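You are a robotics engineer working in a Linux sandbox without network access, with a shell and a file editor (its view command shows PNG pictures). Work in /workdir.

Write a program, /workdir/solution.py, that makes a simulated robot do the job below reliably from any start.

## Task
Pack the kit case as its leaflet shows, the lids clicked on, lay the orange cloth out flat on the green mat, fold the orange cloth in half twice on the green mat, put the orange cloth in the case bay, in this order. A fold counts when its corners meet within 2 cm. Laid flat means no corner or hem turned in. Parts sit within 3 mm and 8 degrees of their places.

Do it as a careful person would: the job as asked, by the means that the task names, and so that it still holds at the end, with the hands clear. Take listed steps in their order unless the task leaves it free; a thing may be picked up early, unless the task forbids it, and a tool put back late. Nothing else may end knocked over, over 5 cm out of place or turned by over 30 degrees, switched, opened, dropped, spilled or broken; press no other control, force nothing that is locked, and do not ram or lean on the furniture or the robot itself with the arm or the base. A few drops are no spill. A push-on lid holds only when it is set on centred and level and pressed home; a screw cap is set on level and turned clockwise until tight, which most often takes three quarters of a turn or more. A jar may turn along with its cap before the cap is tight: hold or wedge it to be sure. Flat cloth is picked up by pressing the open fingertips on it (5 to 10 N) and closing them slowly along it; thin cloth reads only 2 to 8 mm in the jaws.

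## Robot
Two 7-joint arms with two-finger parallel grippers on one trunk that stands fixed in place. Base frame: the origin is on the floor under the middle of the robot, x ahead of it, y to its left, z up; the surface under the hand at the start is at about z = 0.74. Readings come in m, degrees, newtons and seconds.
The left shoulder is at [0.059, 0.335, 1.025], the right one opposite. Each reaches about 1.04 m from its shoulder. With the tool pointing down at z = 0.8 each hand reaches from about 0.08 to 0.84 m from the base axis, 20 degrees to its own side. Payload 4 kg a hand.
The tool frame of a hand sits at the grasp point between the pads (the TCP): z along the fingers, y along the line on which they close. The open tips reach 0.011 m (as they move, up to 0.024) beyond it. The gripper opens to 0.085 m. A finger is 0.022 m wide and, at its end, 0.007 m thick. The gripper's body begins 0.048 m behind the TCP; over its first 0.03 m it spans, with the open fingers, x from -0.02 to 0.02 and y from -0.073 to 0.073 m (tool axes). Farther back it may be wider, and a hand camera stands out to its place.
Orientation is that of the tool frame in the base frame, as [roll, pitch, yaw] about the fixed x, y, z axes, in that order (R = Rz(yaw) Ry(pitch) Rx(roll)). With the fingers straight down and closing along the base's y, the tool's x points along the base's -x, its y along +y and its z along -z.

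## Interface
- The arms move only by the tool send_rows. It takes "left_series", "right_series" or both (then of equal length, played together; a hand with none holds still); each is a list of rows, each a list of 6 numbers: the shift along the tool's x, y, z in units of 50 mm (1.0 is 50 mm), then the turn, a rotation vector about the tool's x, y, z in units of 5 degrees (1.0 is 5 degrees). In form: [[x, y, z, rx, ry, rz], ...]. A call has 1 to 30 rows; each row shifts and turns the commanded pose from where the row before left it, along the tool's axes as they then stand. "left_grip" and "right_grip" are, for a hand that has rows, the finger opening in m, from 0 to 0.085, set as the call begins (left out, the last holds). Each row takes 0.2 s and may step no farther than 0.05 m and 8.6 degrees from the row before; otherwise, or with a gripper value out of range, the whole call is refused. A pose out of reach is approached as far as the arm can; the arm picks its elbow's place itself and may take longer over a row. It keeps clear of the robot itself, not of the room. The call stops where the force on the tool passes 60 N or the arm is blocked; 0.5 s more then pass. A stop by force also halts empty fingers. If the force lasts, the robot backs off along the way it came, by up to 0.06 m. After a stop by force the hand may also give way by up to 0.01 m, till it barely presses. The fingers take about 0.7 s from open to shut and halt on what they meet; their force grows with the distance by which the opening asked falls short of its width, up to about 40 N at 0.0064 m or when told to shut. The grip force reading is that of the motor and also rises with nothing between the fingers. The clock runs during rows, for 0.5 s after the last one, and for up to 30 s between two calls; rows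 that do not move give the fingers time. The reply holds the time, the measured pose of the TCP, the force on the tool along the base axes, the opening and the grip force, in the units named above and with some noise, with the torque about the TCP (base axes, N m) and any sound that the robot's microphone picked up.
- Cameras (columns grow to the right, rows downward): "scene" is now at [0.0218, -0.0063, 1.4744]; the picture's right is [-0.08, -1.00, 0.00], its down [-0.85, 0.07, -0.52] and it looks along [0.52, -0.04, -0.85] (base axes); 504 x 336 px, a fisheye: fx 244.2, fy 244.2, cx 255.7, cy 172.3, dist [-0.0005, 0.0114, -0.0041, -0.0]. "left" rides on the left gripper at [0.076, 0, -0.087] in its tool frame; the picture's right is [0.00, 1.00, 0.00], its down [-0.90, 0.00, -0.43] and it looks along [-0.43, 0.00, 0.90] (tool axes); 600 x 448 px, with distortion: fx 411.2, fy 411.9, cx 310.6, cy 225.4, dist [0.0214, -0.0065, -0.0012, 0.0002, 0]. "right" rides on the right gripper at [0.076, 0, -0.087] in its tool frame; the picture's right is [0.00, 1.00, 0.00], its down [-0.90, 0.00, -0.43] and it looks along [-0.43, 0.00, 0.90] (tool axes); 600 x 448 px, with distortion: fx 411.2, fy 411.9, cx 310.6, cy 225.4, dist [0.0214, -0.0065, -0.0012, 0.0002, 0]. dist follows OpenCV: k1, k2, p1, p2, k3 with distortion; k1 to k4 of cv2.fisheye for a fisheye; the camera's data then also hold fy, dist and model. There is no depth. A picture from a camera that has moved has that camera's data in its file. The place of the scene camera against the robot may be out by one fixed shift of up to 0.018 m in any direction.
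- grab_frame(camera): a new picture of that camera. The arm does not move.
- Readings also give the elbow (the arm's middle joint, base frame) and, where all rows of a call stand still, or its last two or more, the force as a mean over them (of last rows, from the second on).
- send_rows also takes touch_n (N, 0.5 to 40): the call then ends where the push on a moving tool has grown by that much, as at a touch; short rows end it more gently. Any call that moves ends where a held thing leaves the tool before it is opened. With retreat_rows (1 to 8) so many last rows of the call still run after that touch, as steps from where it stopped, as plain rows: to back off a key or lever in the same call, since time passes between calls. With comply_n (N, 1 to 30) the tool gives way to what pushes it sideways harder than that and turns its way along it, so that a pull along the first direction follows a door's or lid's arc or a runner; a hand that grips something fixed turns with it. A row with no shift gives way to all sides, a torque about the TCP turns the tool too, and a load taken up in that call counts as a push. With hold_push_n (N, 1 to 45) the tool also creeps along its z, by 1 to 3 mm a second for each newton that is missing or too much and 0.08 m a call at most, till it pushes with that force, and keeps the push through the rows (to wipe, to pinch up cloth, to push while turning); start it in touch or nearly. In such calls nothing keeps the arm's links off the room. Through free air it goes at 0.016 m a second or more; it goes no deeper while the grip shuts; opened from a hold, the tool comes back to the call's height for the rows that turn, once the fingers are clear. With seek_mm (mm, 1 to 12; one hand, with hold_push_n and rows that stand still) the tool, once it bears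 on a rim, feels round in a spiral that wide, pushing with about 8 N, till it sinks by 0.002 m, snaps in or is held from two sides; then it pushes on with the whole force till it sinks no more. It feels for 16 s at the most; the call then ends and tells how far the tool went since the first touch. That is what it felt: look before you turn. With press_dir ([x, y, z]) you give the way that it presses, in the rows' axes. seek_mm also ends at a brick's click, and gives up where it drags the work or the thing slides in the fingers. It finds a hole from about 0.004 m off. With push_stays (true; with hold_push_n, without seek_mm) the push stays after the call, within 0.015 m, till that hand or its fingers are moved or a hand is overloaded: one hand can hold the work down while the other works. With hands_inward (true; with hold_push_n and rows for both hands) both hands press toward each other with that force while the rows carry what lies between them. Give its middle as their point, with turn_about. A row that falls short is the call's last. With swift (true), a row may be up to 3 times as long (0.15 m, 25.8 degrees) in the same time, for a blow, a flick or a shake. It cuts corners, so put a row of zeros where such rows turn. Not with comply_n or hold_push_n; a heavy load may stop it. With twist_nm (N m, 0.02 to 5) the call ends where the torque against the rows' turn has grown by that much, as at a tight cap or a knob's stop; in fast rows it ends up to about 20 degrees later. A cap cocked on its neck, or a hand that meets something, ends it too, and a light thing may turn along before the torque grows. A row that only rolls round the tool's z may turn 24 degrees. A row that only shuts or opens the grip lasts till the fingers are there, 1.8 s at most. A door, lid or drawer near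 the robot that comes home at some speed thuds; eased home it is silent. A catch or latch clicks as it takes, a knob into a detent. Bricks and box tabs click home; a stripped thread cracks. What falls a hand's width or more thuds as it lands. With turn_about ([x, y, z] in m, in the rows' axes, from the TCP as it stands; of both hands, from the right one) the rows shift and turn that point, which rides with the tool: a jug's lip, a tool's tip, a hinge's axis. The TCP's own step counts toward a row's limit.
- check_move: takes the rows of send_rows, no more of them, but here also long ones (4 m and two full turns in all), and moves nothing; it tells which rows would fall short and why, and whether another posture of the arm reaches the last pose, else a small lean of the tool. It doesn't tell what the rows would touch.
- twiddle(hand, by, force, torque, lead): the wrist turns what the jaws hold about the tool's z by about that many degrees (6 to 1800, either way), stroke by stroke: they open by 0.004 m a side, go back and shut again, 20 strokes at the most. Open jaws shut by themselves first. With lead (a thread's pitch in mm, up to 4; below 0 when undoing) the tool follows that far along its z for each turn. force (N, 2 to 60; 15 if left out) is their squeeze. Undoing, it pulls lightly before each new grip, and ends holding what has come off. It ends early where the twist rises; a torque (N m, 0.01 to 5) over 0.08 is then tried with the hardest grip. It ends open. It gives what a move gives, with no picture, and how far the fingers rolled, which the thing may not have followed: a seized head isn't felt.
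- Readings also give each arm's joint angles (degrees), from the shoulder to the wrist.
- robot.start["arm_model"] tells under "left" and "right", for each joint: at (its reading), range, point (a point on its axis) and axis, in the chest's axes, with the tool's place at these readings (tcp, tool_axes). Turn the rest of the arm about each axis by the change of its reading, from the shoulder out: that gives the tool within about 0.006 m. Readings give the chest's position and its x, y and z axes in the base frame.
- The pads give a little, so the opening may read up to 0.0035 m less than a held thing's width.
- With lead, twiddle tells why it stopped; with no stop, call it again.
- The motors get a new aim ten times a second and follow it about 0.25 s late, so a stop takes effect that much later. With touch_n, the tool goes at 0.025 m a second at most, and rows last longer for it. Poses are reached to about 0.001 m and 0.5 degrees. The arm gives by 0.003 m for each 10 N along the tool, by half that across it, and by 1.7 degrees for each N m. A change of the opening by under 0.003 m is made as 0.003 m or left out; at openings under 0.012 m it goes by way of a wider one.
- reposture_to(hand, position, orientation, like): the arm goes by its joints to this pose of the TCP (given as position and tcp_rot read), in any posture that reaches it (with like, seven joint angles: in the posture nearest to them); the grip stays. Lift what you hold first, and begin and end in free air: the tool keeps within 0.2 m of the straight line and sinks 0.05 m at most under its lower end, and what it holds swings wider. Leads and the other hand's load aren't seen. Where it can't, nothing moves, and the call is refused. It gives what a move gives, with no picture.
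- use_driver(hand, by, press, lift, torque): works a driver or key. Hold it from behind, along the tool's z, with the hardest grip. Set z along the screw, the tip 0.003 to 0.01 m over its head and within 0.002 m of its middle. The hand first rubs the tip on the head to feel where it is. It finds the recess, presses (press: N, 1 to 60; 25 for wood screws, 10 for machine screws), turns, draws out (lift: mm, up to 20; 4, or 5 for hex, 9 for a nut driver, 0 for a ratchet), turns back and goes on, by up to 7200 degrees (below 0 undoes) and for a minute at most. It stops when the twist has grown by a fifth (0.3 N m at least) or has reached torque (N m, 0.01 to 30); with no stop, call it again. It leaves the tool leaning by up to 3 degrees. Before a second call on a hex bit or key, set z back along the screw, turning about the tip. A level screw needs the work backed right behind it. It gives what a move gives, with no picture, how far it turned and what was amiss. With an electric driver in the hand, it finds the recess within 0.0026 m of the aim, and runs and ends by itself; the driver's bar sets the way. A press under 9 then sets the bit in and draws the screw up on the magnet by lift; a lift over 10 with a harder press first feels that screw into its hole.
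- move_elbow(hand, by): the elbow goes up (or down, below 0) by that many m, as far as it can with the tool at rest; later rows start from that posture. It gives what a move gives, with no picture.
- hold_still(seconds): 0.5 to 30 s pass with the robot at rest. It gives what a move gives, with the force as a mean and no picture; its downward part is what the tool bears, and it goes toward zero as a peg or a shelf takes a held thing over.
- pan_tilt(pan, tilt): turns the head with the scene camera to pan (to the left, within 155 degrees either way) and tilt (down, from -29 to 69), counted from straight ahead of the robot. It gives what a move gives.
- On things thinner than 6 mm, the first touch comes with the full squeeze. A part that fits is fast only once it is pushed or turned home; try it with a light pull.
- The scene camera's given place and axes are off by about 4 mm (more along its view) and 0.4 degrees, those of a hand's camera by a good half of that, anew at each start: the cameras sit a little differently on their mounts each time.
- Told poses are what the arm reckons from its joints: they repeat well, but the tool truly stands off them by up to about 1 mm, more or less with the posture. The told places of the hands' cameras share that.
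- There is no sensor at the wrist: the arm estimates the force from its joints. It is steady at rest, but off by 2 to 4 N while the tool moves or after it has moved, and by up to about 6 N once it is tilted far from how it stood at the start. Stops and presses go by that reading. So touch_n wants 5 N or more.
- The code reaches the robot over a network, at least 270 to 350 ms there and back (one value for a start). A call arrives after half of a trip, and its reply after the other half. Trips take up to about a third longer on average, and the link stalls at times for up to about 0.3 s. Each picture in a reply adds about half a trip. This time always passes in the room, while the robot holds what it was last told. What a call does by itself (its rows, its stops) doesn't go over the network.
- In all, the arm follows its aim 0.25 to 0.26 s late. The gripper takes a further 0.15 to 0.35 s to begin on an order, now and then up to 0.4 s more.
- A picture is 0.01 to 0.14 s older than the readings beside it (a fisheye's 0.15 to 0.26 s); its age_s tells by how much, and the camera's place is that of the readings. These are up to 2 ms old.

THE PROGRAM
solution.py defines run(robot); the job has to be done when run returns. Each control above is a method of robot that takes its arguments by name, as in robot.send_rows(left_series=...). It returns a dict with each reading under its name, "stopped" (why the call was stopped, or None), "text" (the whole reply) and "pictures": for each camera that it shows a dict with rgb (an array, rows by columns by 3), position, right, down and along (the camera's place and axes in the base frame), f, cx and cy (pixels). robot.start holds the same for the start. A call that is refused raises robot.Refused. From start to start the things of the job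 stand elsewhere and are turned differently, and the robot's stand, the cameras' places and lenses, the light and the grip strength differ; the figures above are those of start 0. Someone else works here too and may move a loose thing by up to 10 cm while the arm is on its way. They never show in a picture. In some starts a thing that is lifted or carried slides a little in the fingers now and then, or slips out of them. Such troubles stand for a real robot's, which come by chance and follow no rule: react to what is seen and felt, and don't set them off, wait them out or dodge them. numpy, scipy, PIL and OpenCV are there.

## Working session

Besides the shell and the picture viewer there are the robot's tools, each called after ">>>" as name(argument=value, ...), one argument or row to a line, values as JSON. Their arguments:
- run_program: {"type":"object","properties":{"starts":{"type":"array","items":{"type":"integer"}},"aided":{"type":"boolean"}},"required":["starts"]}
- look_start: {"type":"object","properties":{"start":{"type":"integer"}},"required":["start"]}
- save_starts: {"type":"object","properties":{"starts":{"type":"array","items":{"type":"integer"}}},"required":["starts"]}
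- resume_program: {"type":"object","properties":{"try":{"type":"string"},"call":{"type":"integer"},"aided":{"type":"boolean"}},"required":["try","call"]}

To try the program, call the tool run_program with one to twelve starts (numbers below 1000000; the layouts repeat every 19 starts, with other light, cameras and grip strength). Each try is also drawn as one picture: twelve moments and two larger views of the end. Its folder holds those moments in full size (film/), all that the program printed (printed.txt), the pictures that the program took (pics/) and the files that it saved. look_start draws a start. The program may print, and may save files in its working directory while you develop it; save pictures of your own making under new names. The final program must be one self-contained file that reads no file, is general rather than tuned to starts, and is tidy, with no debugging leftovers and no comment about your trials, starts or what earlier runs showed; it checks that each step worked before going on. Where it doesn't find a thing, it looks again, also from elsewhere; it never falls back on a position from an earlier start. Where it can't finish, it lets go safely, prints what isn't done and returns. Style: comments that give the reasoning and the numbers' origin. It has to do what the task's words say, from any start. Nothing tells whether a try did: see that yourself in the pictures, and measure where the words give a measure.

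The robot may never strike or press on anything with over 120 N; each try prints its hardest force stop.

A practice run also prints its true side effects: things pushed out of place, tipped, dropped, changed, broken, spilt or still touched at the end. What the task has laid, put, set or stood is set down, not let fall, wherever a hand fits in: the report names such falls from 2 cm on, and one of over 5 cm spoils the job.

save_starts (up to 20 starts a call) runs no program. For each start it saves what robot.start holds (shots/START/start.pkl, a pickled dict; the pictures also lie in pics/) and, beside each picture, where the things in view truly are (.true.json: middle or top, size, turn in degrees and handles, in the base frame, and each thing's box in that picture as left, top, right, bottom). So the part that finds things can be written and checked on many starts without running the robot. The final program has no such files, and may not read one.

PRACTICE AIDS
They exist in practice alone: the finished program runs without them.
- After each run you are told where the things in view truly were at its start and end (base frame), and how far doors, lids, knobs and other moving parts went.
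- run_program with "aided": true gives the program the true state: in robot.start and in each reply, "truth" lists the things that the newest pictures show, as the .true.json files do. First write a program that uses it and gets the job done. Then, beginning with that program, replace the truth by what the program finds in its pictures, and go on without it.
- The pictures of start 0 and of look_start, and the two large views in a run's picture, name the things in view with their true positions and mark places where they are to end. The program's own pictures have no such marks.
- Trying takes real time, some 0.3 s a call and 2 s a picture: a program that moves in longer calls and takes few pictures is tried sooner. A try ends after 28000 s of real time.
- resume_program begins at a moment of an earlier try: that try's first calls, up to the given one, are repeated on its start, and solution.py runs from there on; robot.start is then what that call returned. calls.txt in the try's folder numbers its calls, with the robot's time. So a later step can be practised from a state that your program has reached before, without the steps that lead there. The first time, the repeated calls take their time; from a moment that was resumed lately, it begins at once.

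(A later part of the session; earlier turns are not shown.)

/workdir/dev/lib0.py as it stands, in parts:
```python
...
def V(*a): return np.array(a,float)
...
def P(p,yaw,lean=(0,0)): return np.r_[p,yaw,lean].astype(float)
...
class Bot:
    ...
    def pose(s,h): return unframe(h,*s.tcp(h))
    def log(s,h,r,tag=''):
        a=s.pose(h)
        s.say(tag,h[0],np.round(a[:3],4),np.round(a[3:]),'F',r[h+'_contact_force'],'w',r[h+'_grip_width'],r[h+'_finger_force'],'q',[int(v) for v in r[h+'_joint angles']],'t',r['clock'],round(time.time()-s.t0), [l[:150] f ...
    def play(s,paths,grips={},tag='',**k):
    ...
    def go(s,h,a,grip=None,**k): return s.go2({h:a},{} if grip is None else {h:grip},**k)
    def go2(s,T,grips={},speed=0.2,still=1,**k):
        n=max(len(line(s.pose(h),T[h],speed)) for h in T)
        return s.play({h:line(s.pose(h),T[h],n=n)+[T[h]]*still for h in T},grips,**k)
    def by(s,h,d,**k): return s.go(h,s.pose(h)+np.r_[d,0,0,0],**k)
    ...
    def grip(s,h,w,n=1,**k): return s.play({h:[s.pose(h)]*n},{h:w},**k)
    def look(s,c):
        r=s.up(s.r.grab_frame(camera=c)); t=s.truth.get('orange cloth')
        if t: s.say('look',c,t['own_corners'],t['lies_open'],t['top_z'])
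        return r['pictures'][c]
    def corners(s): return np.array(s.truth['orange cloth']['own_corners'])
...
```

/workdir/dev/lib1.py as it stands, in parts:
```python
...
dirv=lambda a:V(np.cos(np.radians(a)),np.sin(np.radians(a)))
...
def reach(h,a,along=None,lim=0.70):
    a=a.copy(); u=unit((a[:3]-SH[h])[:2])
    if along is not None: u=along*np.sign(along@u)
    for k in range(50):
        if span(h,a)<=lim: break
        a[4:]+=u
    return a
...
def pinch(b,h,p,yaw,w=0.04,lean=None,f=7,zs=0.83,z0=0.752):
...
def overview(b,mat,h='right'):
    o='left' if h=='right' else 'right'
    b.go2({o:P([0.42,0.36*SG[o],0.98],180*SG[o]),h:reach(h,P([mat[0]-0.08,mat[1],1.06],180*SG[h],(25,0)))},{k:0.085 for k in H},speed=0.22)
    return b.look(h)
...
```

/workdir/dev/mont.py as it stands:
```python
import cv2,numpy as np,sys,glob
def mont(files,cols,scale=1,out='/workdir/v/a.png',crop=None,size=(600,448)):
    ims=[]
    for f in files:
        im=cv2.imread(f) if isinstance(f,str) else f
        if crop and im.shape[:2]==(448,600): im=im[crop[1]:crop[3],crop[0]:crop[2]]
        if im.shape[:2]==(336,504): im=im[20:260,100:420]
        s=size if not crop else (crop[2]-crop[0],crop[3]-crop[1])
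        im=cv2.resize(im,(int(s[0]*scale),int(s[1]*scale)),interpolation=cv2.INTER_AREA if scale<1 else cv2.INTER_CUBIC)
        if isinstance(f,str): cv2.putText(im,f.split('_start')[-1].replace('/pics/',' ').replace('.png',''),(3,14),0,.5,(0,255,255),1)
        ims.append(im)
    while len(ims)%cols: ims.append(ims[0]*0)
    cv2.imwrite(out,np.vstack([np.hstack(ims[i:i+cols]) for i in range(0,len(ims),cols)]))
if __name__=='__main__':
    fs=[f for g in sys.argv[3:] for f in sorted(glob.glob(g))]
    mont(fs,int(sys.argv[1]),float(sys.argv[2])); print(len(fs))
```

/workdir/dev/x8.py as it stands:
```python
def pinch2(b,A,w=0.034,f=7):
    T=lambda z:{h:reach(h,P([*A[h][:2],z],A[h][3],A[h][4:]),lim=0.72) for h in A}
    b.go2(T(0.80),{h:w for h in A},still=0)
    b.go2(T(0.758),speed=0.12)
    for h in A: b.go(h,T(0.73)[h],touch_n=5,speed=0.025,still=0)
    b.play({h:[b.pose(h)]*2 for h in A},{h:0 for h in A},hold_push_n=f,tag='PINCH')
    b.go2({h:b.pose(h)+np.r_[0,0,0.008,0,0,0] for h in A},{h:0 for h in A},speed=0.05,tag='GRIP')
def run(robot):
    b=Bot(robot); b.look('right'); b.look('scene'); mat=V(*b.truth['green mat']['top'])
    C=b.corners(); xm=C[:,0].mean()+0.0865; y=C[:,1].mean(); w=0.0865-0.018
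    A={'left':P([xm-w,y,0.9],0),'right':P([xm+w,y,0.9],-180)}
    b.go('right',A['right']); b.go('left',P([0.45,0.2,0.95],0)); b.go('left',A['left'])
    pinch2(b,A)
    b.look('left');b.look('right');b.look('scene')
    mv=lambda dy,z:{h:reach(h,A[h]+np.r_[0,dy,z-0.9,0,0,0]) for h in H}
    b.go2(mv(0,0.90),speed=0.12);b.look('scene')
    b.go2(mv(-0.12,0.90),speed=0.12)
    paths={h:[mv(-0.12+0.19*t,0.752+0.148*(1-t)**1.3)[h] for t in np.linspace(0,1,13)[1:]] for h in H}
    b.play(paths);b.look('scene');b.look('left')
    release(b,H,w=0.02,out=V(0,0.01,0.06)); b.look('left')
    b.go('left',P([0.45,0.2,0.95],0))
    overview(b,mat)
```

```bash
cd /workdir; d=$(ls -d runs/* | tail -1); grep -E "look|PINCH|GRIP|\[['\"]" $d/log.txt | cut -c1-270; python3 dev/mont.py 3 0.7 $(ls $d/pics/*.png | tail -9)
```

```text
look right [[0.582, 0.011, 0.746], [0.59, -0.242, 0.741], [0.596, -0.244, 0.741], [0.582, 0.01, 0.741]] 0.5 0.754
look scene [[0.582, 0.011, 0.746], [0.59, -0.242, 0.741], [0.596, -0.244, 0.741], [0.582, 0.01, 0.741]] 0.5 0.754
 r [ 0.7364 -0.1152  0.9045] [-180.    1.    0.] F [-0.8, -1.8, 0.8] w 0.0853 0.1 q [17, 70, 7, 6, -7, 101, -17] t 180.6 8 ['right hand out of reach, approached as far as the arm can: row 6 (row 6: joint 4 at its end (1 is at the shoulder); short by 0.008 m and 1.0 degr
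 l [ 0.5785 -0.0626  0.9082] [0. 0. 0.] F [0.8, -0.2, -1.0] w 0.0853 0.0 q [27, 56, -32, 41, 27, 86, 131] t 188.8 17 ['left hand out of reach, approached as far as the arm can: row 8 (row 8: the arm would meet the other arm; short by 0.021 m and 0.0 degrees)']
 l [ 0.5787 -0.0622  0.9083] [0. 0. 0.] F [1.1, 0.4, 0.1] w 0.0345 0.1 q [27, 56, -32, 42, 27, 86, 131] t 190.5 20 ['left hand out of reach, approached as far as the arm can: row 1 (row 1: the arm would meet the other arm; short by 0.031 m and 0.0 degrees)']
 r [ 0.7382 -0.1157  0.8784] [-180.    1.    0.] F [1.1, -2.0, -1.1] w 0.034 0.0 q [18, 68, 7, 15, -6, 94, -16] t 190.5 20 ['left hand out of reach, approached as far as the arm can: row 1 (row 1: the arm would meet the other arm; short by 0.031 m and 0.0 degrees)']
 l [ 0.5787 -0.0629  0.9049] [0. 0. 0.] F [0.6, 0.3, -0.3] w 0.0345 0.0 q [27, 56, -32, 42, 27, 86, 131] t 191.7 21 ['left hand out of reach, approached as far as the arm can: row 1 (row 1: the arm would meet the other arm; short by 0.02 m and 0.0 degrees)']
 r [ 0.7379 -0.1154  0.8618] [-180.    1.    0.] F [1.1, -1.8, 0.1] w 0.034 0.1 q [18, 68, 7, 18, -6, 92, -16] t 191.7 21 ['left hand out of reach, approached as far as the arm can: row 1 (row 1: the arm would meet the other arm; short by 0.02 m and 0.0 degrees)']
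 l [ 0.5793 -0.0635  0.9039] [0. 0. 0.] F [1.8, -1.5, -1.0] w 0.0345 0.0 q [27, 57, -32, 42, 27, 86, 131] t 192.8 23 ['left hand out of reach, approached as far as the arm can: row 1 (row 1: the arm would meet the other arm; short by 0.004 m and 0.0 degrees)']
 l [ 0.5794 -0.0636  0.9044] [0. 0. 0.] F [1.9, -1.5, -0.8] w 0.0345 0.1 q [27, 57, -32, 42, 27, 86, 131] t 193.8 25 ['left hand out of reach, approached as far as the arm can: row 1 (row 1: the arm would meet the other arm; short by 0.005 m and 0.0 degrees)']
 r [ 0.7426 -0.1155  0.7417] [-180.    0.    0.] F [0.3, -3.6, 2.4] w 0.034 0.3 q [18, 74, 6, 27, -6, 78, -15] t 200.0 36 ["stopped in row 27 (right hand): the force on the tool changed by as much as was asked; the commanded pose now lies on the row's line, as far along
PINCH l [ 0.5788 -0.0634  0.8269] [0. 0. 0.] F [-0.5, -0.9, -0.3] w 0.0 14.6 q [26, 60, -31, 50, 28, 75, 129] t 206.0 61 
PINCH r [ 0.7444 -0.1153  0.7421] [-180.    0.    0.] F [2.0, -4.1, 6.6] w 0.0025 3.3 q [18, 74, 6, 26, -6, 78, -15] t 206.0 61 
GRIP l [ 0.5795 -0.0628  0.8358] [0. 0. 0.] F [1.6, -1.4, -2.7] w 0.0 14.7 q [26, 59, -32, 49, 28, 76, 129] t 207.3 66 
GRIP r [ 0.7423 -0.1154  0.7449] [-180.    0.    0.] F [1.2, -4.2, -0.1] w 0.0025 3.6 q [18, 74, 6, 25, -6, 79, -15] t 207.3 66 
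look left [[0.592, 0.012, 0.746], [0.605, -0.241, 0.741], [0.609, -0.243, 0.741], [0.591, 0.01, 0.741]] 0.48 0.76
look right [[0.592, 0.012, 0.746], [0.605, -0.241, 0.741], [0.609, -0.243, 0.741], [0.591, 0.01, 0.741]] 0.48 0.76
look scene [[0.592, 0.012, 0.746], [0.605, -0.241, 0.741], [0.609, -0.243, 0.741], [0.591, 0.01, 0.741]] 0.48 0.76
look scene [[0.715, -0.077, 0.742], [0.725, -0.171, 0.742], [0.733, -0.197, 0.741], [0.708, -0.041, 0.741]] 0.18 0.909
 l [ 0.6063 -0.0805  0.7678] [-0.  0. -0.] F [0.9, 0.9, 0.0] w 0.0 14.7 q [26, 70, -37, 41, 35, 76, 129] t 220.1 118 ['left hand out of reach, approached as far as the arm can: row 11 (row 11: the arm would meet the other arm; short by 0.01 m and 0.0 degrees)', 'stops s
 r [ 0.7406 -0.0819  0.7675] [-180.    5.    2.] F [1.0, -1.3, -2.1] w 0.0025 3.6 q [6, 78, -68, 35, 67, 81, -39] t 220.1 118 ['left hand out of reach, approached as far as the arm can: row 11 (row 11: the arm would meet the other arm; short by 0.01 m and 0.0 degrees)',
look scene [[0.722, -0.159, 0.742], [0.689, -0.234, 0.742], [0.718, -0.268, 0.741], [0.713, -0.122, 0.741]] 0.27 0.781
look left [[0.722, -0.159, 0.742], [0.689, -0.234, 0.742], [0.718, -0.268, 0.741], [0.713, -0.122, 0.741]] 0.27 0.782
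 l [ 0.6059 -0.0826  0.7688] [-0.  0. -0.] F [1.0, 0.5, -0.7] w 0.02 0.2 q [26, 70, -37, 40, 35, 76, 129] t 222.8 130 ['stops so far: 1']
 r [ 0.7415 -0.0837  0.7686] [-180.    5.    2.] F [0.8, -1.3, -1.6] w 0.0205 0.0 q [6, 78, -68, 35, 67, 81, -39] t 222.8 130 ['stops so far: 1']
 l [ 0.6057 -0.0773  0.7994] [-0.  0. -0.] F [0.0, 0.6, -0.8] w 0.02 0.1 q [26, 67, -37, 40, 35, 78, 130] t 224.1 135 ['right hand out of reach, approached as far as the arm can: row 2 (row 2: the arm would meet the other arm; short by 0.012 m and 1.0 degrees)', 'stops 
 r [ 0.741  -0.0797  0.7863] [-180.    6.    2.] F [0.9, -2.3, -0.5] w 0.0205 0.0 q [6, 77, -68, 36, 66, 81, -39] t 224.1 135 ['right hand out of reach, approached as far as the arm can: row 2 (row 2: the arm would meet the other arm; short by 0.012 m and 1.0 degrees)',
look left [[0.722, -0.159, 0.742], [0.689, -0.234, 0.742], [0.718, -0.268, 0.741], [0.713, -0.122, 0.741]] 0.28 0.777
 l [0.4501 0.1993 0.9501] [-0.  0. -0.] F [1.1, 0.6, 0.5] w 0.02 0.0 q [-17, 26, -51, 97, 21, 66, 140] t 227.5 140 ['stops so far: 1']
 l [0.4203 0.3609 0.9802] [180.  -0.   0.] F [1.6, -2.3, -0.7] w 0.0848 0.0 q [-15, 10, -11, 103, 2, 66, 2] t 233.2 146 ['stops so far: 1']
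 r [ 0.6058 -0.1151  1.0606] [-180.   25.   -0.] F [0.4, -4.5, 1.1] w 0.0848 0.0 q [-11, 41, -79, 77, 62, 81, -63] t 233.2 146 ['stops so far: 1']
look right [[0.722, -0.159, 0.742], [0.689, -0.234, 0.742], [0.718, -0.268, 0.741], [0.713, -0.122, 0.741]] 0.28 0.777
9
```

View /workdir/v/a.png

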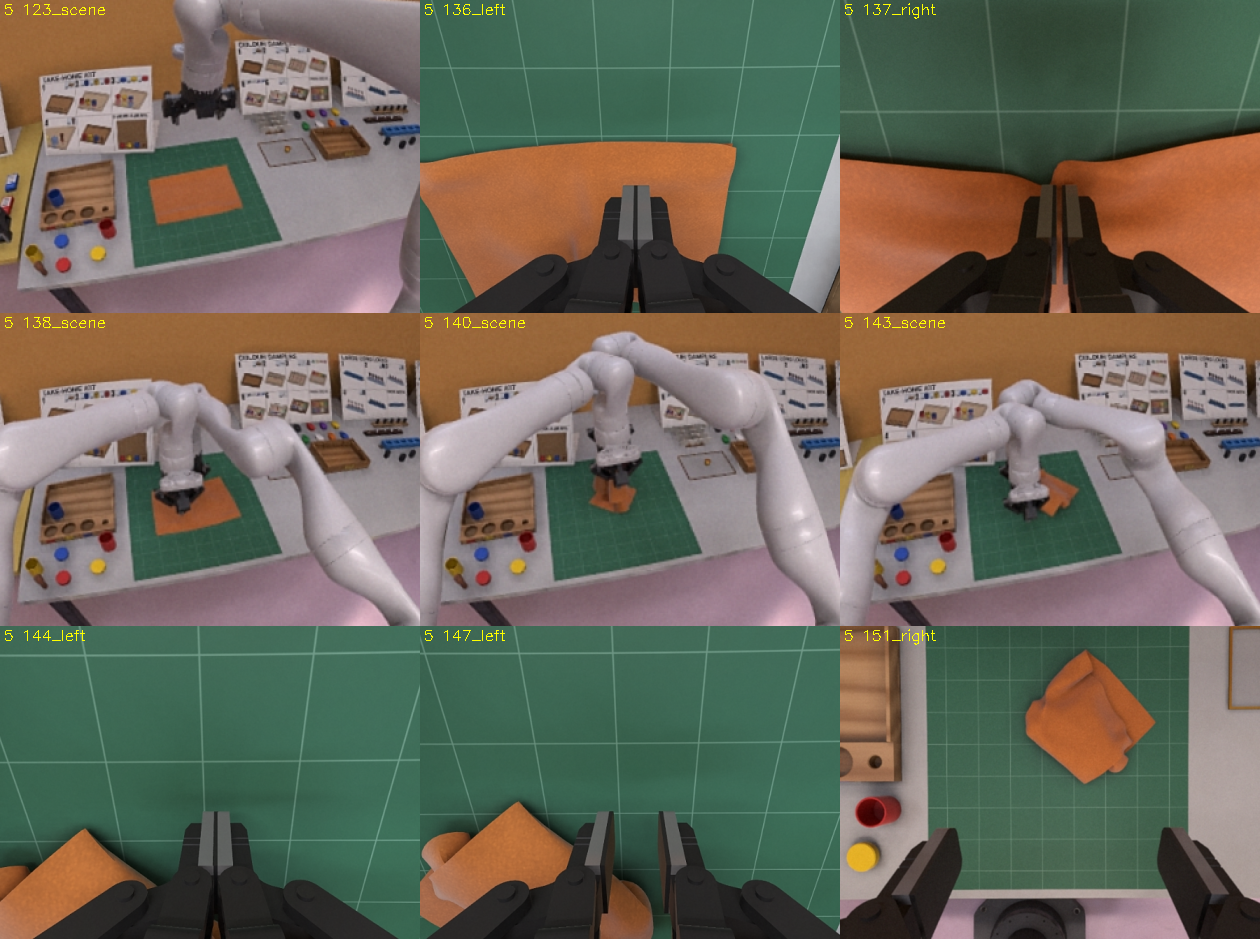

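```bash
cd /workdir/dev
cat > x9.py <<'EOF'
def run(robot):
    b=Bot(robot); b.look('right'); mat=V(*b.truth['green mat']['top'])
    b.go('right',P([0.45,-0.35,1.0],-180))
    for dy,w,f,ins in ((0,0.036,7,0.02),(0.0,0.05,10,0.025)):
        b.look('scene');C=b.corners(); x=C[:,0].mean()+ins; y=C[:,1].mean()+dy
        pinch(b,'left',V(x,y),180,w=w,f=f,lean=(10,0),z0=0.76)
        b.by('left',[0,0,0.008],grip=0.0,speed=0.05,tag='GRIP'); b.look('left')
        b.by('left',[0,0,0.05],speed=0.1,tag='GRIP'); b.look('scene'); b.look('left')
        b.by('left',[0,0,-0.05],speed=0.1); b.grip('left',w+0.01); b.by('left',[0,0,0.05],speed=0.1); b.look('left')
EOF
cat lib0.py lib1.py x9.py > ../solution.py
cat > /workdir/dev/show.sh <<'EOF'
cd /workdir; d=$(ls -d runs/* | tail -1); grep -E "look|PINCH|GRIP|hand out of" $d/log.txt | cut -c1-${3:-200}; python3 dev/mont.py ${2:-3} ${4:-0.7} $(ls $d/pics/*.png | tail -$1)
EOF
```

```text
(no output)
```

>>> resume_program(
  try="010_start5",
  call=93,
  aided=true,
)

```text
start 5: the program ran to its end; ended at 222 s after 30 calls; force stops 0; side effects: none; picture: runs/012_start5/film.png
truly, at the start (base frame, m): red parts pot middle [0.583, 0.152, 0.761], turned -104.0 degrees; yellow parts pot middle [0.534, 0.376, 0.761], turned -85.0 degrees; blue parts pot middle [0.524, 0.077, 0.761], turned -17.0 degrees; dark pusher middle [0.479, 0.346, 0.768], turned 2.0 degrees; red pot lid middle [0.492, 0.286, 0.748], turned -84.0 degrees; yellow pot lid middle [0.511, 0.185, 0.748], turned -67.0 degrees; blue pot lid middle [0.573, 0.296, 0.748], turned 71.0 degrees; orange cloth middle [0.77, -0.131, 0.759], its own corners [[0.653, -0.098, 0.761], [0.715, -0.222, 0.741], [0.755, -0.194, 0.741], [0.842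, -0.07, 0.741]], 27% lying open; green mat top [0.685, -0.115, 0.74], turned -90.0 degrees; case bay top [0.771, 0.25, 0.746], turned -90.0 degrees; black lock pack middle [0.645, 0.52, 0.748], turned -86.0 degrees; kit case middle [0.745, 0.25, 0.755], turned -90.0 degrees; red lock pack middle [0.755, 0.52, 0.748], turned -93.0 degrees; brown mailer right inner wall middle [0.705, 0.621, 0.741], turned to 0.0 degrees (shut 90.0, open 0.0); brown mailer right wall top middle [0.705, 0.655, 0.741], turned to 0.0 degrees (shut 90.0, open 0.0); brown mailer right front ear middle [0.618, 0.7, 0.741], turned to -0.0 degrees (shut 90.0, open 0.0)
truly, at the end (base frame, m): red parts pot middle [0.583, 0.152, 0.761], turned -104.0 degrees; blue parts pot middle [0.731, 0.32, 0.767], turned -100.0 degrees; red pot lid middle [0.492, 0.286, 0.748], turned -84.0 degrees; yellow pot lid middle [0.511, 0.185, 0.748], turned -67.0 degrees; blue pot lid middle [0.573, 0.296, 0.748], turned 71.0 degrees; orange cloth middle [0.651, -0.116, 0.744], its own corners [[0.557, -0.008, 0.746], [0.567, -0.226, 0.742], [0.569, -0.227, 0.741], [0.555, -0.01, 0.741]], 48% lying open; green mat top [0.685, -0.115, 0.74], turned -90.0 degrees; kit case middle [0.745, 0.25, 0.755], turned -90.0 degrees; clear case lid middle [0.8, -0.472, 0.751], turned -90.0 degrees
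truly, parts that move: brown mailer right inner wall turns from 90 (shut) to 0 (open) degrees: 0 at the start, 0 to 0 on the way, 0 at the end; brown mailer right wall top turns from 90 (shut) to 0 (open) degrees: 0 at the start, 0 to 0 on the way, 0 at the end; brown mailer right front ear turns from 90 (shut) to 0 (open) degrees: -0 at the start, -0 to -0 on the way, -0 at the end
```

```bash
sh /workdir/dev/show.sh 9
```

```text
look right [[0.582, 0.011, 0.746], [0.59, -0.242, 0.741], [0.596, -0.244, 0.741], [0.582, 0.01, 0.741]] 0.5 0.754
look scene [[0.582, 0.011, 0.746], [0.59, -0.242, 0.741], [0.596, -0.244, 0.741], [0.582, 0.01, 0.741]] 0.5 0.754
PINCH l [ 0.6104 -0.1176  0.7438] [180.  10.  -0.] F [2.5, 1.7, 7.7] w 0.0032 19.5 q [40, 64, -4, 50, 13, 57, -48] t 191.1 27 
GRIP l [ 0.6082 -0.1168  0.7453] [180.  10.  -0.] F [1.8, 1.0, -0.5] w 0.0032 19.6 q [40, 64, -4, 51, 13, 57, -48] t 192.4 35 
look left [[0.569, -0.011, 0.747], [0.579, -0.224, 0.741], [0.584, -0.228, 0.741], [0.571, -0.009, 0.741]] 0.47 0.76
GRIP l [ 0.6089 -0.1168  0.7952] [180.  10.  -0.] F [1.3, 0.3, -1.5] w 0.0032 19.9 q [40, 60, -4, 49, 12, 62, -47] t 194.6 53 
look scene [[0.554, -0.036, 0.742], [0.565, -0.201, 0.742], [0.568, -0.21, 0.741], [0.557, -0.033, 0.741]] 0.43 0.809
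look left [[0.554, -0.036, 0.742], [0.565, -0.201, 0.742], [0.568, -0.21, 0.741], [0.557, -0.033, 0.741]] 0.43 0.809
look left [[0.565, 0.0, 0.746], [0.578, -0.231, 0.742], [0.581, -0.236, 0.741], [0.565, -0.002, 0.741]] 0.5 0.761
look scene [[0.565, 0.0, 0.746], [0.578, -0.231, 0.742], [0.581, -0.236, 0.741], [0.565, -0.002, 0.741]] 0.5 0.761
PINCH l [ 0.6012 -0.1201  0.7438] [180.  10.  -0.] F [0.6, 0.6, 10.2] w 0.004 20.0 q [41, 63, -3, 52, 11, 56, -48] t 210.8 109 
GRIP l [ 0.5994 -0.1183  0.744 ] [180.  10.  -0.] F [1.3, -0.6, 4.0] w 0.004 19.8 q [41, 63, -3, 53, 11, 56, -48] t 212.0 113 
look left [[0.553, -0.034, 0.744], [0.57, -0.207, 0.742], [0.571, -0.213, 0.741], [0.554, -0.037, 0.741]] 0.44 0.771
GRIP l [ 0.5976 -0.1184  0.7908] [180.  10.   0.] F [-0.5, 2.3, -1.2] w 0.004 20.0 q [41, 60, -3, 51, 11, 61, -48] t 214.2 121 
look scene [[0.542, -0.057, 0.743], [0.561, -0.182, 0.745], [0.557, -0.195, 0.741], [0.544, -0.058, 0.741]] 0.39 0.814
look left [[0.543, -0.057, 0.743], [0.561, -0.182, 0.745], [0.557, -0.194, 0.741], [0.544, -0.058, 0.741]] 0.39 0.815
look left [[0.557, -0.008, 0.746], [0.567, -0.226, 0.742], [0.569, -0.227, 0.741], [0.555, -0.01, 0.741]] 0.48 0.766
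9
```

View /workdir/v/a.png

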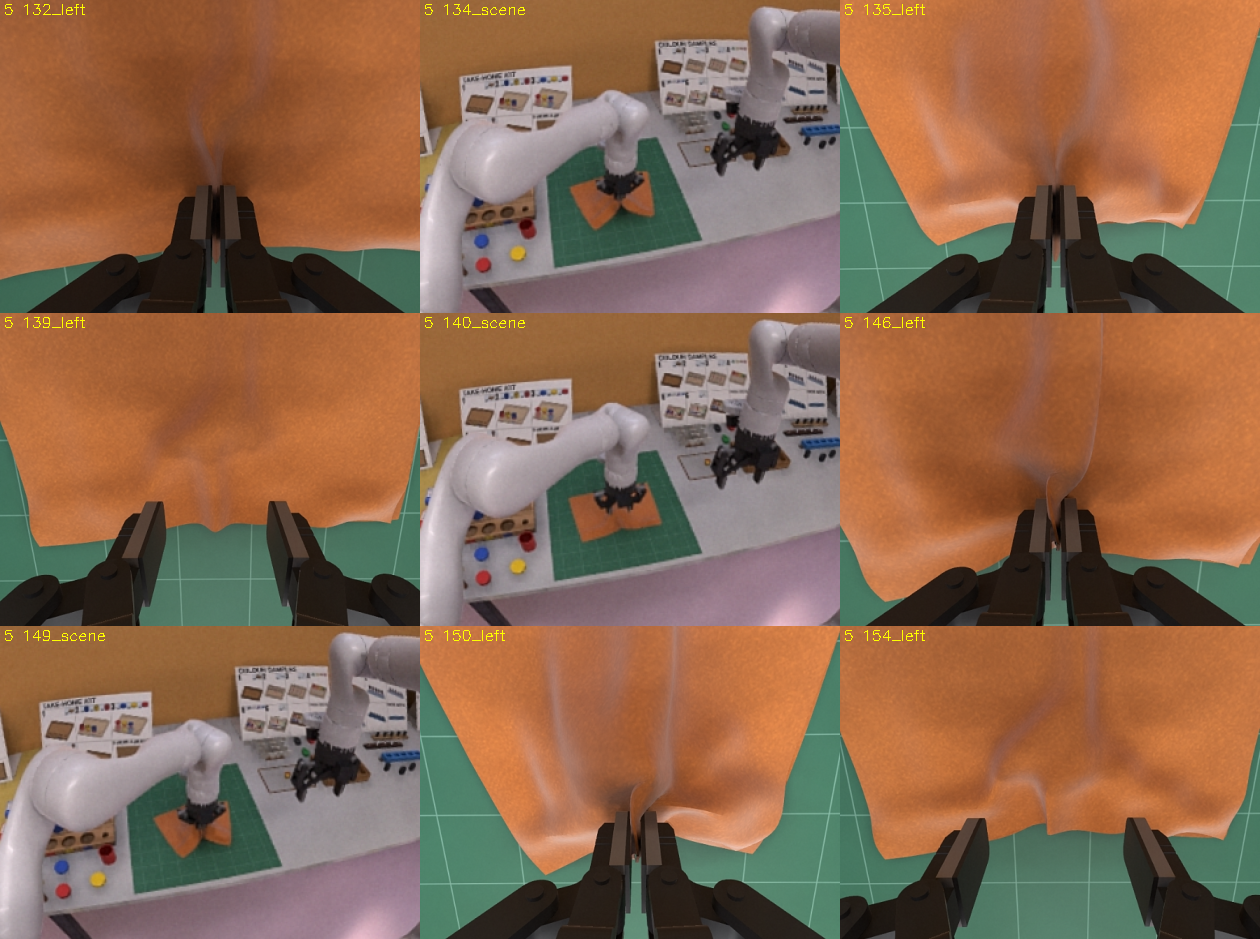

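```bash
cd /workdir/dev
python3 - <<'EOF'
s=open('x8.py').read()
s=s.replace("P([xm-w,y,0.9],0)","P([xm-w,y,0.9],0,(20,0))").replace("P([xm+w,y,0.9],-180)","P([xm+w,y,0.9],-180,(4,0))")
s=s.replace("b.go('right',A['right'])","b.go('right',reach('right',A['right']))").replace("lim=0.72","lim=0.725").replace("reach(h,A[h]+np.r_[0,dy,z-0.9,0,0,0])","reach(h,A[h]+np.r_[-0.05,dy,z-0.9,0,0,0],lim=0.72)")
open('x8.py','w').write(s)
EOF
cat lib0.py lib1.py x8.py > ../solution.py
```

```text
(no output)
```

>>> resume_program(
  try="010_start5",
  call=93,
  aided=true,
)

```text
start 5: the program ran to its end; ended at 230 s after 26 calls; force stops 0; side effects: none; picture: runs/013_start5/film.png
truly, at the start (base frame, m): red parts pot middle [0.583, 0.152, 0.761], turned -104.0 degrees; yellow parts pot middle [0.534, 0.376, 0.761], turned -85.0 degrees; blue parts pot middle [0.524, 0.077, 0.761], turned -17.0 degrees; dark pusher middle [0.479, 0.346, 0.768], turned 2.0 degrees; red pot lid middle [0.492, 0.286, 0.748], turned -84.0 degrees; yellow pot lid middle [0.511, 0.185, 0.748], turned -67.0 degrees; blue pot lid middle [0.573, 0.296, 0.748], turned 71.0 degrees; orange cloth middle [0.77, -0.131, 0.759], its own corners [[0.653, -0.098, 0.761], [0.715, -0.222, 0.741], [0.755, -0.194, 0.741], [0.842, -0.07, 0.741]], 27% lying open; green mat top [0.685, -0.115, 0.74], turned -90.0 degrees; case bay top [0.771, 0.25, 0.746], turned -90.0 degrees; black lock pack middle [0.645, 0.52, 0.748], turned -86.0 degrees; kit case middle [0.745, 0.25, 0.755], turned -90.0 degrees; red lock pack middle [0.755, 0.52, 0.748], turned -93.0 degrees; brown mailer right inner wall middle [0.705, 0.621, 0.741], turned to 0.0 degrees (shut 90.0, open 0.0);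 brown mailer right wall top middle [0.705, 0.655, 0.741], turned to 0.0 degrees (shut 90.0, open 0.0); brown mailer right front ear middle [0.618, 0.7, 0.741], turned to -0.0 degrees (shut 90.0, open 0.0)
truly, at the end (base frame, m): red parts pot middle [0.583, 0.152, 0.761], turned -104.0 degrees; yellow parts pot middle [0.534, 0.376, 0.761], turned -85.0 degrees; blue parts pot middle [0.731, 0.32, 0.767], turned -100.0 degrees; dark pusher middle [0.479, 0.346, 0.768], turned 2.0 degrees; red pot lid middle [0.492, 0.286, 0.748], turned -84.0 degrees; yellow pot lid middle [0.511, 0.185, 0.748], turned -67.0 degrees; blue pot lid middle [0.573, 0.296, 0.748], turned 71.0 degrees; orange cloth middle [0.648, -0.121, 0.751], its own corners [[0.535, -0.155, 0.741], [0.541, -0.157, 0.742], [0.687, -0.239, 0.741], [0.687, -0.101, 0.741]], 34% lying open; green mat top [0.685, -0.115, 0.74], turned -90.0 degrees; case bay top [0.771, 0.25, 0.746], turned -90.0 degrees; black lock pack middle [0.645, 0.52, 0.748], turned -86.0 degrees; kit case middle [0.745, 0.25, 0.755], turned -90.0 degrees
truly, parts that move: brown mailer right inner wall turns from 90 (shut) to 0 (open) degrees: 0 at the start, 0 to 0 on the way, 0 at the end; brown mailer right wall top turns from 90 (shut) to 0 (open) degrees: 0 at the start, 0 to 0 on the way, 0 at the end; brown mailer right front ear turns from 90 (shut) to 0 (open) degrees: -0 at the start, -0 to -0 on the way, -0 at the end
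```

```bash
sh /workdir/dev/show.sh 8 4 200 0.55; tail -1 /workdir/runs/013*/calls.txt
```

```text
look right [[0.582, 0.011, 0.746], [0.59, -0.242, 0.741], [0.596, -0.244, 0.741], [0.582, 0.01, 0.741]] 0.5 0.754
look scene [[0.582, 0.011, 0.746], [0.59, -0.242, 0.741], [0.596, -0.244, 0.741], [0.582, 0.01, 0.741]] 0.5 0.754
 l [ 0.5911 -0.0853  0.9042] [ 0. 18.  0.] F [1.5, 1.5, 0.4] w 0.0853 0.0 q [30, 48, -29, 61, 39, 66, 116] t 188.6 19 ['left hand out of reach, approached as far as the arm can: row 10 (row 10: the ar
 l [ 0.5924 -0.089   0.8949] [ 0. 19.  0.] F [0.2, 0.8, -1.0] w 0.0345 0.1 q [31, 49, -29, 62, 40, 64, 114] t 191.0 23 ['left hand out of reach, approached as far as the arm can: row 1 (row 1: the arm
 r [ 0.7426 -0.116   0.8669] [-180.    7.    1.] F [1.6, -2.4, 0.8] w 0.034 0.0 q [14, 59, -10, 38, 10, 75, -21] t 191.0 23 ['left hand out of reach, approached as far as the arm can: row 1 (row 1: th
PINCH l [ 0.6106 -0.1165  0.7455] [ 0. 20. -0.] F [0.0, 0.1, 7.3] w 0.0027 4.4 q [35, 62, -23, 64, 47, 49, 106] t 203.2 67 
PINCH r [ 0.7444 -0.115   0.743 ] [-180.    4.    0.] F [-0.7, -2.5, 7.1] w 0.002 19.7 q [15, 70, -9, 38, 10, 68, -21] t 203.2 67 
GRIP l [ 0.6081 -0.1167  0.747 ] [ 0. 20. -0.] F [0.2, 1.1, 0.5] w 0.0027 4.5 q [35, 62, -23, 64, 46, 50, 106] t 204.4 74 
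GRIP r [ 0.7423 -0.116   0.7455] [-180.    4.    0.] F [1.0, -2.6, 0.1] w 0.002 19.7 q [15, 69, -9, 38, 10, 68, -21] t 204.4 74 
look left [[0.587, -0.007, 0.746], [0.596, -0.228, 0.741], [0.612, -0.251, 0.741], [0.585, -0.007, 0.741]] 0.45 0.763
look right [[0.587, -0.007, 0.746], [0.596, -0.228, 0.741], [0.612, -0.251, 0.741], [0.585, -0.007, 0.741]] 0.45 0.763
look scene [[0.587, -0.007, 0.746], [0.596, -0.228, 0.741], [0.612, -0.251, 0.741], [0.585, -0.007, 0.741]] 0.45 0.763
look scene [[0.535, -0.116, 0.785], [0.552, -0.115, 0.788], [0.673, -0.205, 0.741], [0.665, -0.032, 0.741]] 0.2 0.911
look scene [[0.536, -0.155, 0.741], [0.541, -0.157, 0.742], [0.685, -0.236, 0.741], [0.687, -0.101, 0.741]] 0.33 0.794
look left [[0.536, -0.155, 0.741], [0.541, -0.157, 0.742], [0.685, -0.236, 0.741], [0.687, -0.101, 0.741]] 0.33 0.794
look left [[0.535, -0.155, 0.741], [0.541, -0.157, 0.742], [0.687, -0.239, 0.741], [0.687, -0.101, 0.741]] 0.34 0.796
look right [[0.535, -0.155, 0.741], [0.541, -0.157, 0.742], [0.687, -0.239, 0.741], [0.687, -0.101, 0.741]] 0.34 0.796
8
119 230.1 s grab_frame
```

View /workdir/v/a.png

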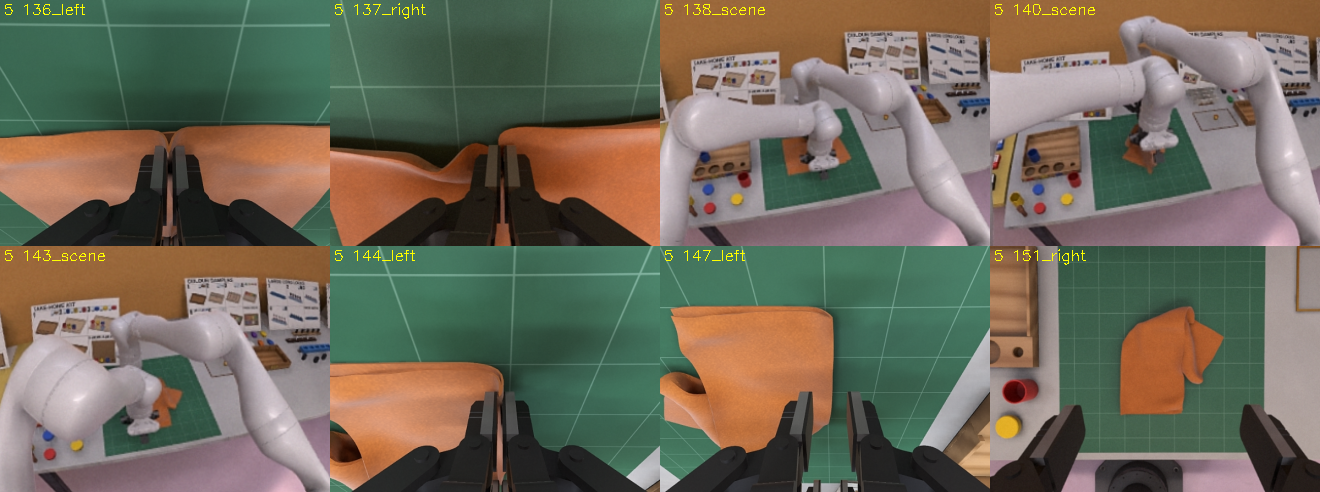

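```bash
cd /workdir; grep -h -E "PINCH|GRIP" runs/00[678]*/log.txt | sed -E 's/\[[^]]*\] \[/[/; s/q \[[^]]*\]//' | cut -c1-100 | head -50; sed -n 5,16p runs/013*/log.txt | sed -E 's/q \[[^]]*\]//' | cut -c1-330
```

```text
PINCH r [-203.    0.    0.] F [-1.6, -1.2, 8.1] w 0.0021 39.7  t 36.1 86 
PINCH l [261.  -0.  -2.] F [-1.2, 1.6, 6.6] w 0.0013 40.0  t 48.2 147 
PINCH r [-189.    0.    0.] F [-1.8, 1.7, 7.5] w 0.0016 38.1  t 55.5 133 
PINCH l [257.   0.  -0.] F [-2.0, -1.2, 6.9] w 0.0012 38.1  t 67.8 199 
PINCH r [-211.    0.   -0.] F [0.1, -2.6, 8.0] w 0.0025 19.9  t 45.0 104 
PINCH l [257.  -4. -18.] F [-0.9, 1.2, 8.0] w 0.004 4.4  t 62.1 195 
PINCH r [-225.    0.    0.] F [1.0, -0.8, 7.0] w 0.0 16.2  t 104.0 25 
PINCH l [270.   0.  -0.] F [2.1, -0.8, 5.7] w 0.0065 2.7  t 126.5 70 
PINCH r [-225.    0.   -0.] F [-0.8, -1.6, 6.9] w 0.0015 1.5  t 147.0 106 
PINCH l [270.   0.   0.] F [1.7, 1.2, 7.6] w 0.0013 1.4  t 168.5 158 
PINCH r [-225.   -0.    0.] F [-1.3, -2.7, 6.7] w 0.002 19.6  t 185.2 187 
PINCH l [270.   0.  -0.] F [0.2, 1.3, 7.1] w 0.0 14.6  t 202.2 221 
PINCH r [-225.    0.    0.] F [1.3, -1.6, 6.4] w 0.002 19.9  t 218.9 250 
PINCH l [270.   0.   0.] F [0.6, -0.2, 7.4] w 0.0 16.5  t 236.1 296 
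PINCH r [-225.    0.    0.] F [0.0, -2.8, 6.9] w 0.0015 19.7  t 101.8 26 
GRIP r [-225.    0.   -0.] F [2.4, -2.4, -0.5] w 0.0015 19.4  t 103.2 32 
PINCH l [225.   0.  -0.] F [-0.5, -0.1, 6.4] w 0.0015 19.6  t 112.4 72 
GRIP l [225.  -0.   0.] F [2.0, -0.2, -2.0] w 0.0015 20.1  t 113.6 78 
PINCH r [-225.    0.    0.] F [0.3, -2.1, 6.4] w 0.0025 20.4  t 148.4 197 
GRIP r [-225.   -0.   -0.] F [0.5, -1.4, -2.1] w 0.0025 19.8  t 149.7 203 
PINCH l [225.   0.  -0.] F [0.6, -0.1, 7.6] w 0.002 20.1  t 158.6 239 
GRIP l [225.   0.  -0.] F [-0.1, -2.6, -1.3] w 0.002 20.1  t 159.8 245 
 l [ 0.5911 -0.0853  0.9042] [ 0. 18.  0.] F [1.5, 1.5, 0.4] w 0.0853 0.0  t 188.6 19 ['left hand out of reach, approached as far as the arm can: row 10 (row 10: the arm would meet the other arm; short by 0.034 m and 2.0 degrees)']
 l [ 0.5924 -0.089   0.8949] [ 0. 19.  0.] F [0.2, 0.8, -1.0] w 0.0345 0.1  t 191.0 23 ['left hand out of reach, approached as far as the arm can: row 1 (row 1: the arm would meet the other arm; short by 0.026 m and 1.0 degrees)']
 r [ 0.7426 -0.116   0.8669] [-180.    7.    1.] F [1.6, -2.4, 0.8] w 0.034 0.0  t 191.0 23 ['left hand out of reach, approached as far as the arm can: row 1 (row 1: the arm would meet the other arm; short by 0.026 m and 1.0 degrees)']
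 l [ 0.6046 -0.1162  0.7575] [ 0. 20. -0.] F [0.0, 0.2, -0.9] w 0.0345 0.1  t 193.2 26 
 r [ 0.7424 -0.1161  0.7581] [-180.    4.   -0.] F [1.1, -2.7, -0.6] w 0.034 0.1  t 193.2 26 
 l [ 0.6057 -0.1165  0.7449] [ 0. 20. -0.] F [1.6, -1.0, -0.4] w 0.0345 0.1  t 195.1 30 ["stopped in row 5 (left hand): the force on the tool changed by as much as was asked; the commanded pose now lies on the row's line, as far along as th"]
 r [ 0.7429 -0.1161  0.7419] [-180.    4.   -0.] F [0.8, -2.7, 1.5] w 0.034 0.1  t 197.1 36 ["stopped in row 5 (right hand): the force on the tool changed by as much as was asked; the commanded pose now lies on the row's line, as far along as t"]
PINCH l [ 0.6106 -0.1165  0.7455] [ 0. 20. -0.] F [0.0, 0.1, 7.3] w 0.0027 4.4  t 203.2 67 
PINCH r [ 0.7444 -0.115   0.743 ] [-180.    4.    0.] F [-0.7, -2.5, 7.1] w 0.002 19.7  t 203.2 67 
GRIP l [ 0.6081 -0.1167  0.747 ] [ 0. 20. -0.] F [0.2, 1.1, 0.5] w 0.0027 4.5  t 204.4 74 
GRIP r [ 0.7423 -0.116   0.7455] [-180.    4.    0.] F [1.0, -2.6, 0.1] w 0.002 19.7  t 204.4 74 
look left [[0.587, -0.007, 0.746], [0.596, -0.228, 0.741], [0.612, -0.251, 0.741], [0.585, -0.007, 0.741]] 0.45 0.763
```

```bash
cd /workdir
python3 - <<'EOF'
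import json,pickle,numpy as np
for n in range(19):
    T={t['name']:t for t in (lambda j:j if isinstance(j,list) else j.get('things',j))(json.load(open(f'shots/{n}/pics/000_scene.true.json')))}
    s=pickle.load(open(f'shots/{n}/start.pkl','rb'))
    print(n,T['kit case']['centre'][:2],T['green mat']['top'][:2],T['orange cloth']['lies_open'],s['left_joint angles'][6],s['right_joint angles'][6],s['head pan, tilt'])
m=s['arm_model']
for h in m:
    print(h,[j['range'] for j in m[h]['joints']] if 'joints' in m[h] else m[h])
EOF
```

```text
0 [0.595, 0.15] [0.535, -0.215] 0.33 149.0 143.0 [-4.6, 58.7]
1 [0.695, 0.2] [0.635, -0.165] 0.26 151.0 142.4 [2.4, 44.7]
2 [0.645, 0.25] [0.585, -0.115] 0.31 154.3 140.6 [-19.7, 46.7]
3 [0.595, 0.25] [0.535, -0.115] 0.24 151.0 140.0 [-14.8, 68.8]
4 [0.645, 0.2] [0.585, -0.165] 0.26 142.0 139.3 [-30.5, 52.5]
5 [0.745, 0.25] [0.685, -0.115] 0.27 -144.9 141.0 [-11.4, 54.4]
6 [0.595, 0.1] [0.535, -0.265] 0.23 140.7 141.1 [-3.1, 41.1]
7 [0.645, 0.2] [0.585, -0.165] 0.29 159.5 139.8 [-19.9, 68.8]
8 [0.745, 0.25] [0.685, -0.115] 0.25 -157.5 139.8 [-1.7, 54.8]
9 [0.595, 0.15] [0.535, -0.215] 0.28 150.1 141.8 [15.2, 44.5]
10 [0.745, 0.3] [0.685, -0.065] 0.24 -155.5 142.6 [14.0, 59.1]
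11 [0.745, 0.25] [0.685, -0.115] 0.22 -151.9 144.2 [-7.2, 55.9]
12 [0.645, 0.25] [0.585, -0.115] 0.23 148.6 141.4 [1.9, 40.8]
13 [0.645, 0.2] [0.585, -0.165] 0.22 153.5 143.1 [-21.0, 68.8]
14 [0.695, 0.25] [0.635, -0.115] 0.38 157.8 143.1 [16.0, 59.9]
15 [0.595, 0.25] [0.535, -0.115] 0.3 142.2 142.1 [19.5, 46.3]
16 [0.595, 0.15] [0.535, -0.215] 0.22 150.4 143.0 [-7.7, 57.0]
17 [0.595, 0.15] [0.535, -0.215] 0.27 161.6 140.5 [-30.7, 47.5]
18 [0.695, 0.2] [0.635, -0.165] 0.35 153.3 143.3 [24.1, 68.8]
left {'at': [-24.51, 23.54, -49.35, 88.25, 18.16, 76.57, 153.31], 'range': [[-175.0, 175.0], [-126.0, 126.0], [-175.0, 175.0], [2.0, 145.0], [-175.0, 175.0], [-117.0, 117.0], [-175.0, 175.0]], 'point': [[0.06, 0.33, -0.1284], [0.0578, 0.3349, 0.0], [0.1316, 0.3756, 0.1929], [0.2057, 0.4048, 0.3877], [0.3845, 0.3081, 0.3412], [0.4765, 0.2616, 0.3166], [0.4764, 0.2614, 0.1492]], 'axis': [[0.0, 0.0, -1.0], [-0.4149, 0.9099, 0.0], [0.3635, 0.1657, 0.9167], [0.3625, 0.8813, -0.3031], [0.8689, -0.4372, -0.2321], [0.4495, 0.8933, 0.0], [0.0001, 0.0, -1.0]], 'slides': [False, False, False, False, False, False, False], 'tcp': [0.4765, 0.2614, 0.0071], 'tool_axes': [[-1.0, 0.0004, -0.0001], [0.0004, 1.0, 0.0], [0.0001, 0.0, -1.0]]}
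right {'at': [-24.74, 30.12, -63.05, 79.53, 26.61, 86.12, 143.25], 'range': [[-175.0, 175.0], [-126.0, 126.0], [-175.0, 175.0], [2.0, 145.0], [-175.0, 175.0], [-117.0, 117.0], [-175.0, 175.0]], 'point': [[0.06, -0.33, -0.1284], [0.0578, -0.3349, 0.0], [0.151, -0.3849, 0.182], [0.2436, -0.4243, 0.3668], [0.407, -0.2953, 0.3558], [0.4916, -0.232, 0.3488], [0.4916, -0.2316, 0.1813]], 'axis': [[0.0, 0.0, 1.0], [0.4185, 0.9082, 0.0], [-0.4558, 0.21, -0.865], [-0.5107, 0.7343, 0.4473], [-0.7997, -0.5967, 0.0665], [-0.598, 0.8015, 0.0005], [-0.0006, -0.0011, 1.0]], 'slides': [False, False, False, False, False, False, False], 'tcp': [0.4917, -0.2315, 0.0393], 'tool_axes': [[-1.0, 0.0004, -0.0006], [0.0004, 1.0, 0.0011], [0.0006, 0.0011, -1.0]]}
```

```bash
cd /workdir/dev; cat > lib2.py <<'EOF'
def bar(c,z,phi,w,tilt=0,inward=False,lim=0.715):
    u=dirv(phi); c=V(*c[:2])
    T={'left':P([*(c+w*u),z],180+phi,-tilt*u),'right':P([*(c-w*u),z],phi-(180 if inward else 360),tilt*u)}
    return {h:reach(h,T[h],lim=lim) for h in H}
def pinchN(b,A,w=0.05,f=9,z0=0.758):
    def T(z):
        return {h:np.r_[A[h][:2],z,A[h][3:]] for h in A}
    b.go2({h:reach(h,a,lim=0.72) for h,a in T(0.81).items()},{h:w for h in A},still=0)
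    b.go2(T(z0),speed=0.12)
    for h in A: b.go(h,T(0.73)[h],touch_n=5,speed=0.025,still=0)
    b.play({h:[b.pose(h)]*2 for h in A},{h:0.009 for h in A},hold_push_n=f,tag='PINCH')
    b.play({h:[b.pose(h)]*2 for h in A},{h:0 for h in A},tag='PINCH')
    b.go2({h:b.pose(h)+np.r_[0,0,0.015,0,0,0] for h in A},speed=0.07,tag='GRIP')
def bars(b,seq,**k): return b.play({h:[s[h] for s in seq] for h in H},**k)
def glide(b,f,n,**k): return bars(b,[f(t) for t in np.arange(1,n+1)/n],**k)
def land(b,end,d,hang,phi,w,slide=0.07,zend=0.75,**k):
    L=hang+slide; top=0.74+hang+0.01
    b.go2(bar(end-d*L,top+0.015,phi,w,**k),speed=0.15,still=3)
    glide(b,lambda t:bar(end-d*L*(1-t),zend+(top-zend)*(1-t)**1.15,phi,w,**k),16)
def letgo(b,hs,d,w=0.02):
    b.play({h:[b.pose(h)]*2 for h in hs},{h:w for h in hs})
    b.go2({h:reach(h,b.pose(h)+np.r_[d*0.01,0.07,0,0,0],lim=0.72) for h in hs},speed=0.1,still=0)
EOF
cat > x10.py <<'EOF'
def run(robot):
    b=Bot(robot); b.look('right'); mat=V(*b.truth['green mat']['top']); edge=mat[0]-0.245
    C=b.corners(); c=C.mean(0)[:2]; w=0.1265-0.016
    b.go2(bar(c,0.95,90,w+0.03,inward=True),speed=0.22,still=0)
    pinchN(b,bar(c,0.74,90,w,inward=True),w=0.036,f=7,z0=0.754)
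    b.go2(bar(c,0.95,90,w,inward=True),speed=0.15,still=0)
    phi=15; d=dirv(phi+90); end=V(edge+0.18,mat[1]+0.01)+d*0.0875; c1=end-d*0.245
    glide(b,lambda t:bar(c+(c1-c)*t,0.95,90+(phi-90)*t,w,inward=True),14); b.look('scene')
    land(b,end,d,0.175,phi,w,inward=True); b.look('right')
    letgo(b,H,d)
    b.go2(bar(end,0.92,phi+20,w+0.06,inward=True),speed=0.22,still=0)
    overview(b,mat)
EOF
cat lib0.py lib1.py lib2.py x10.py > ../solution.py
```

```text
(no output)
```

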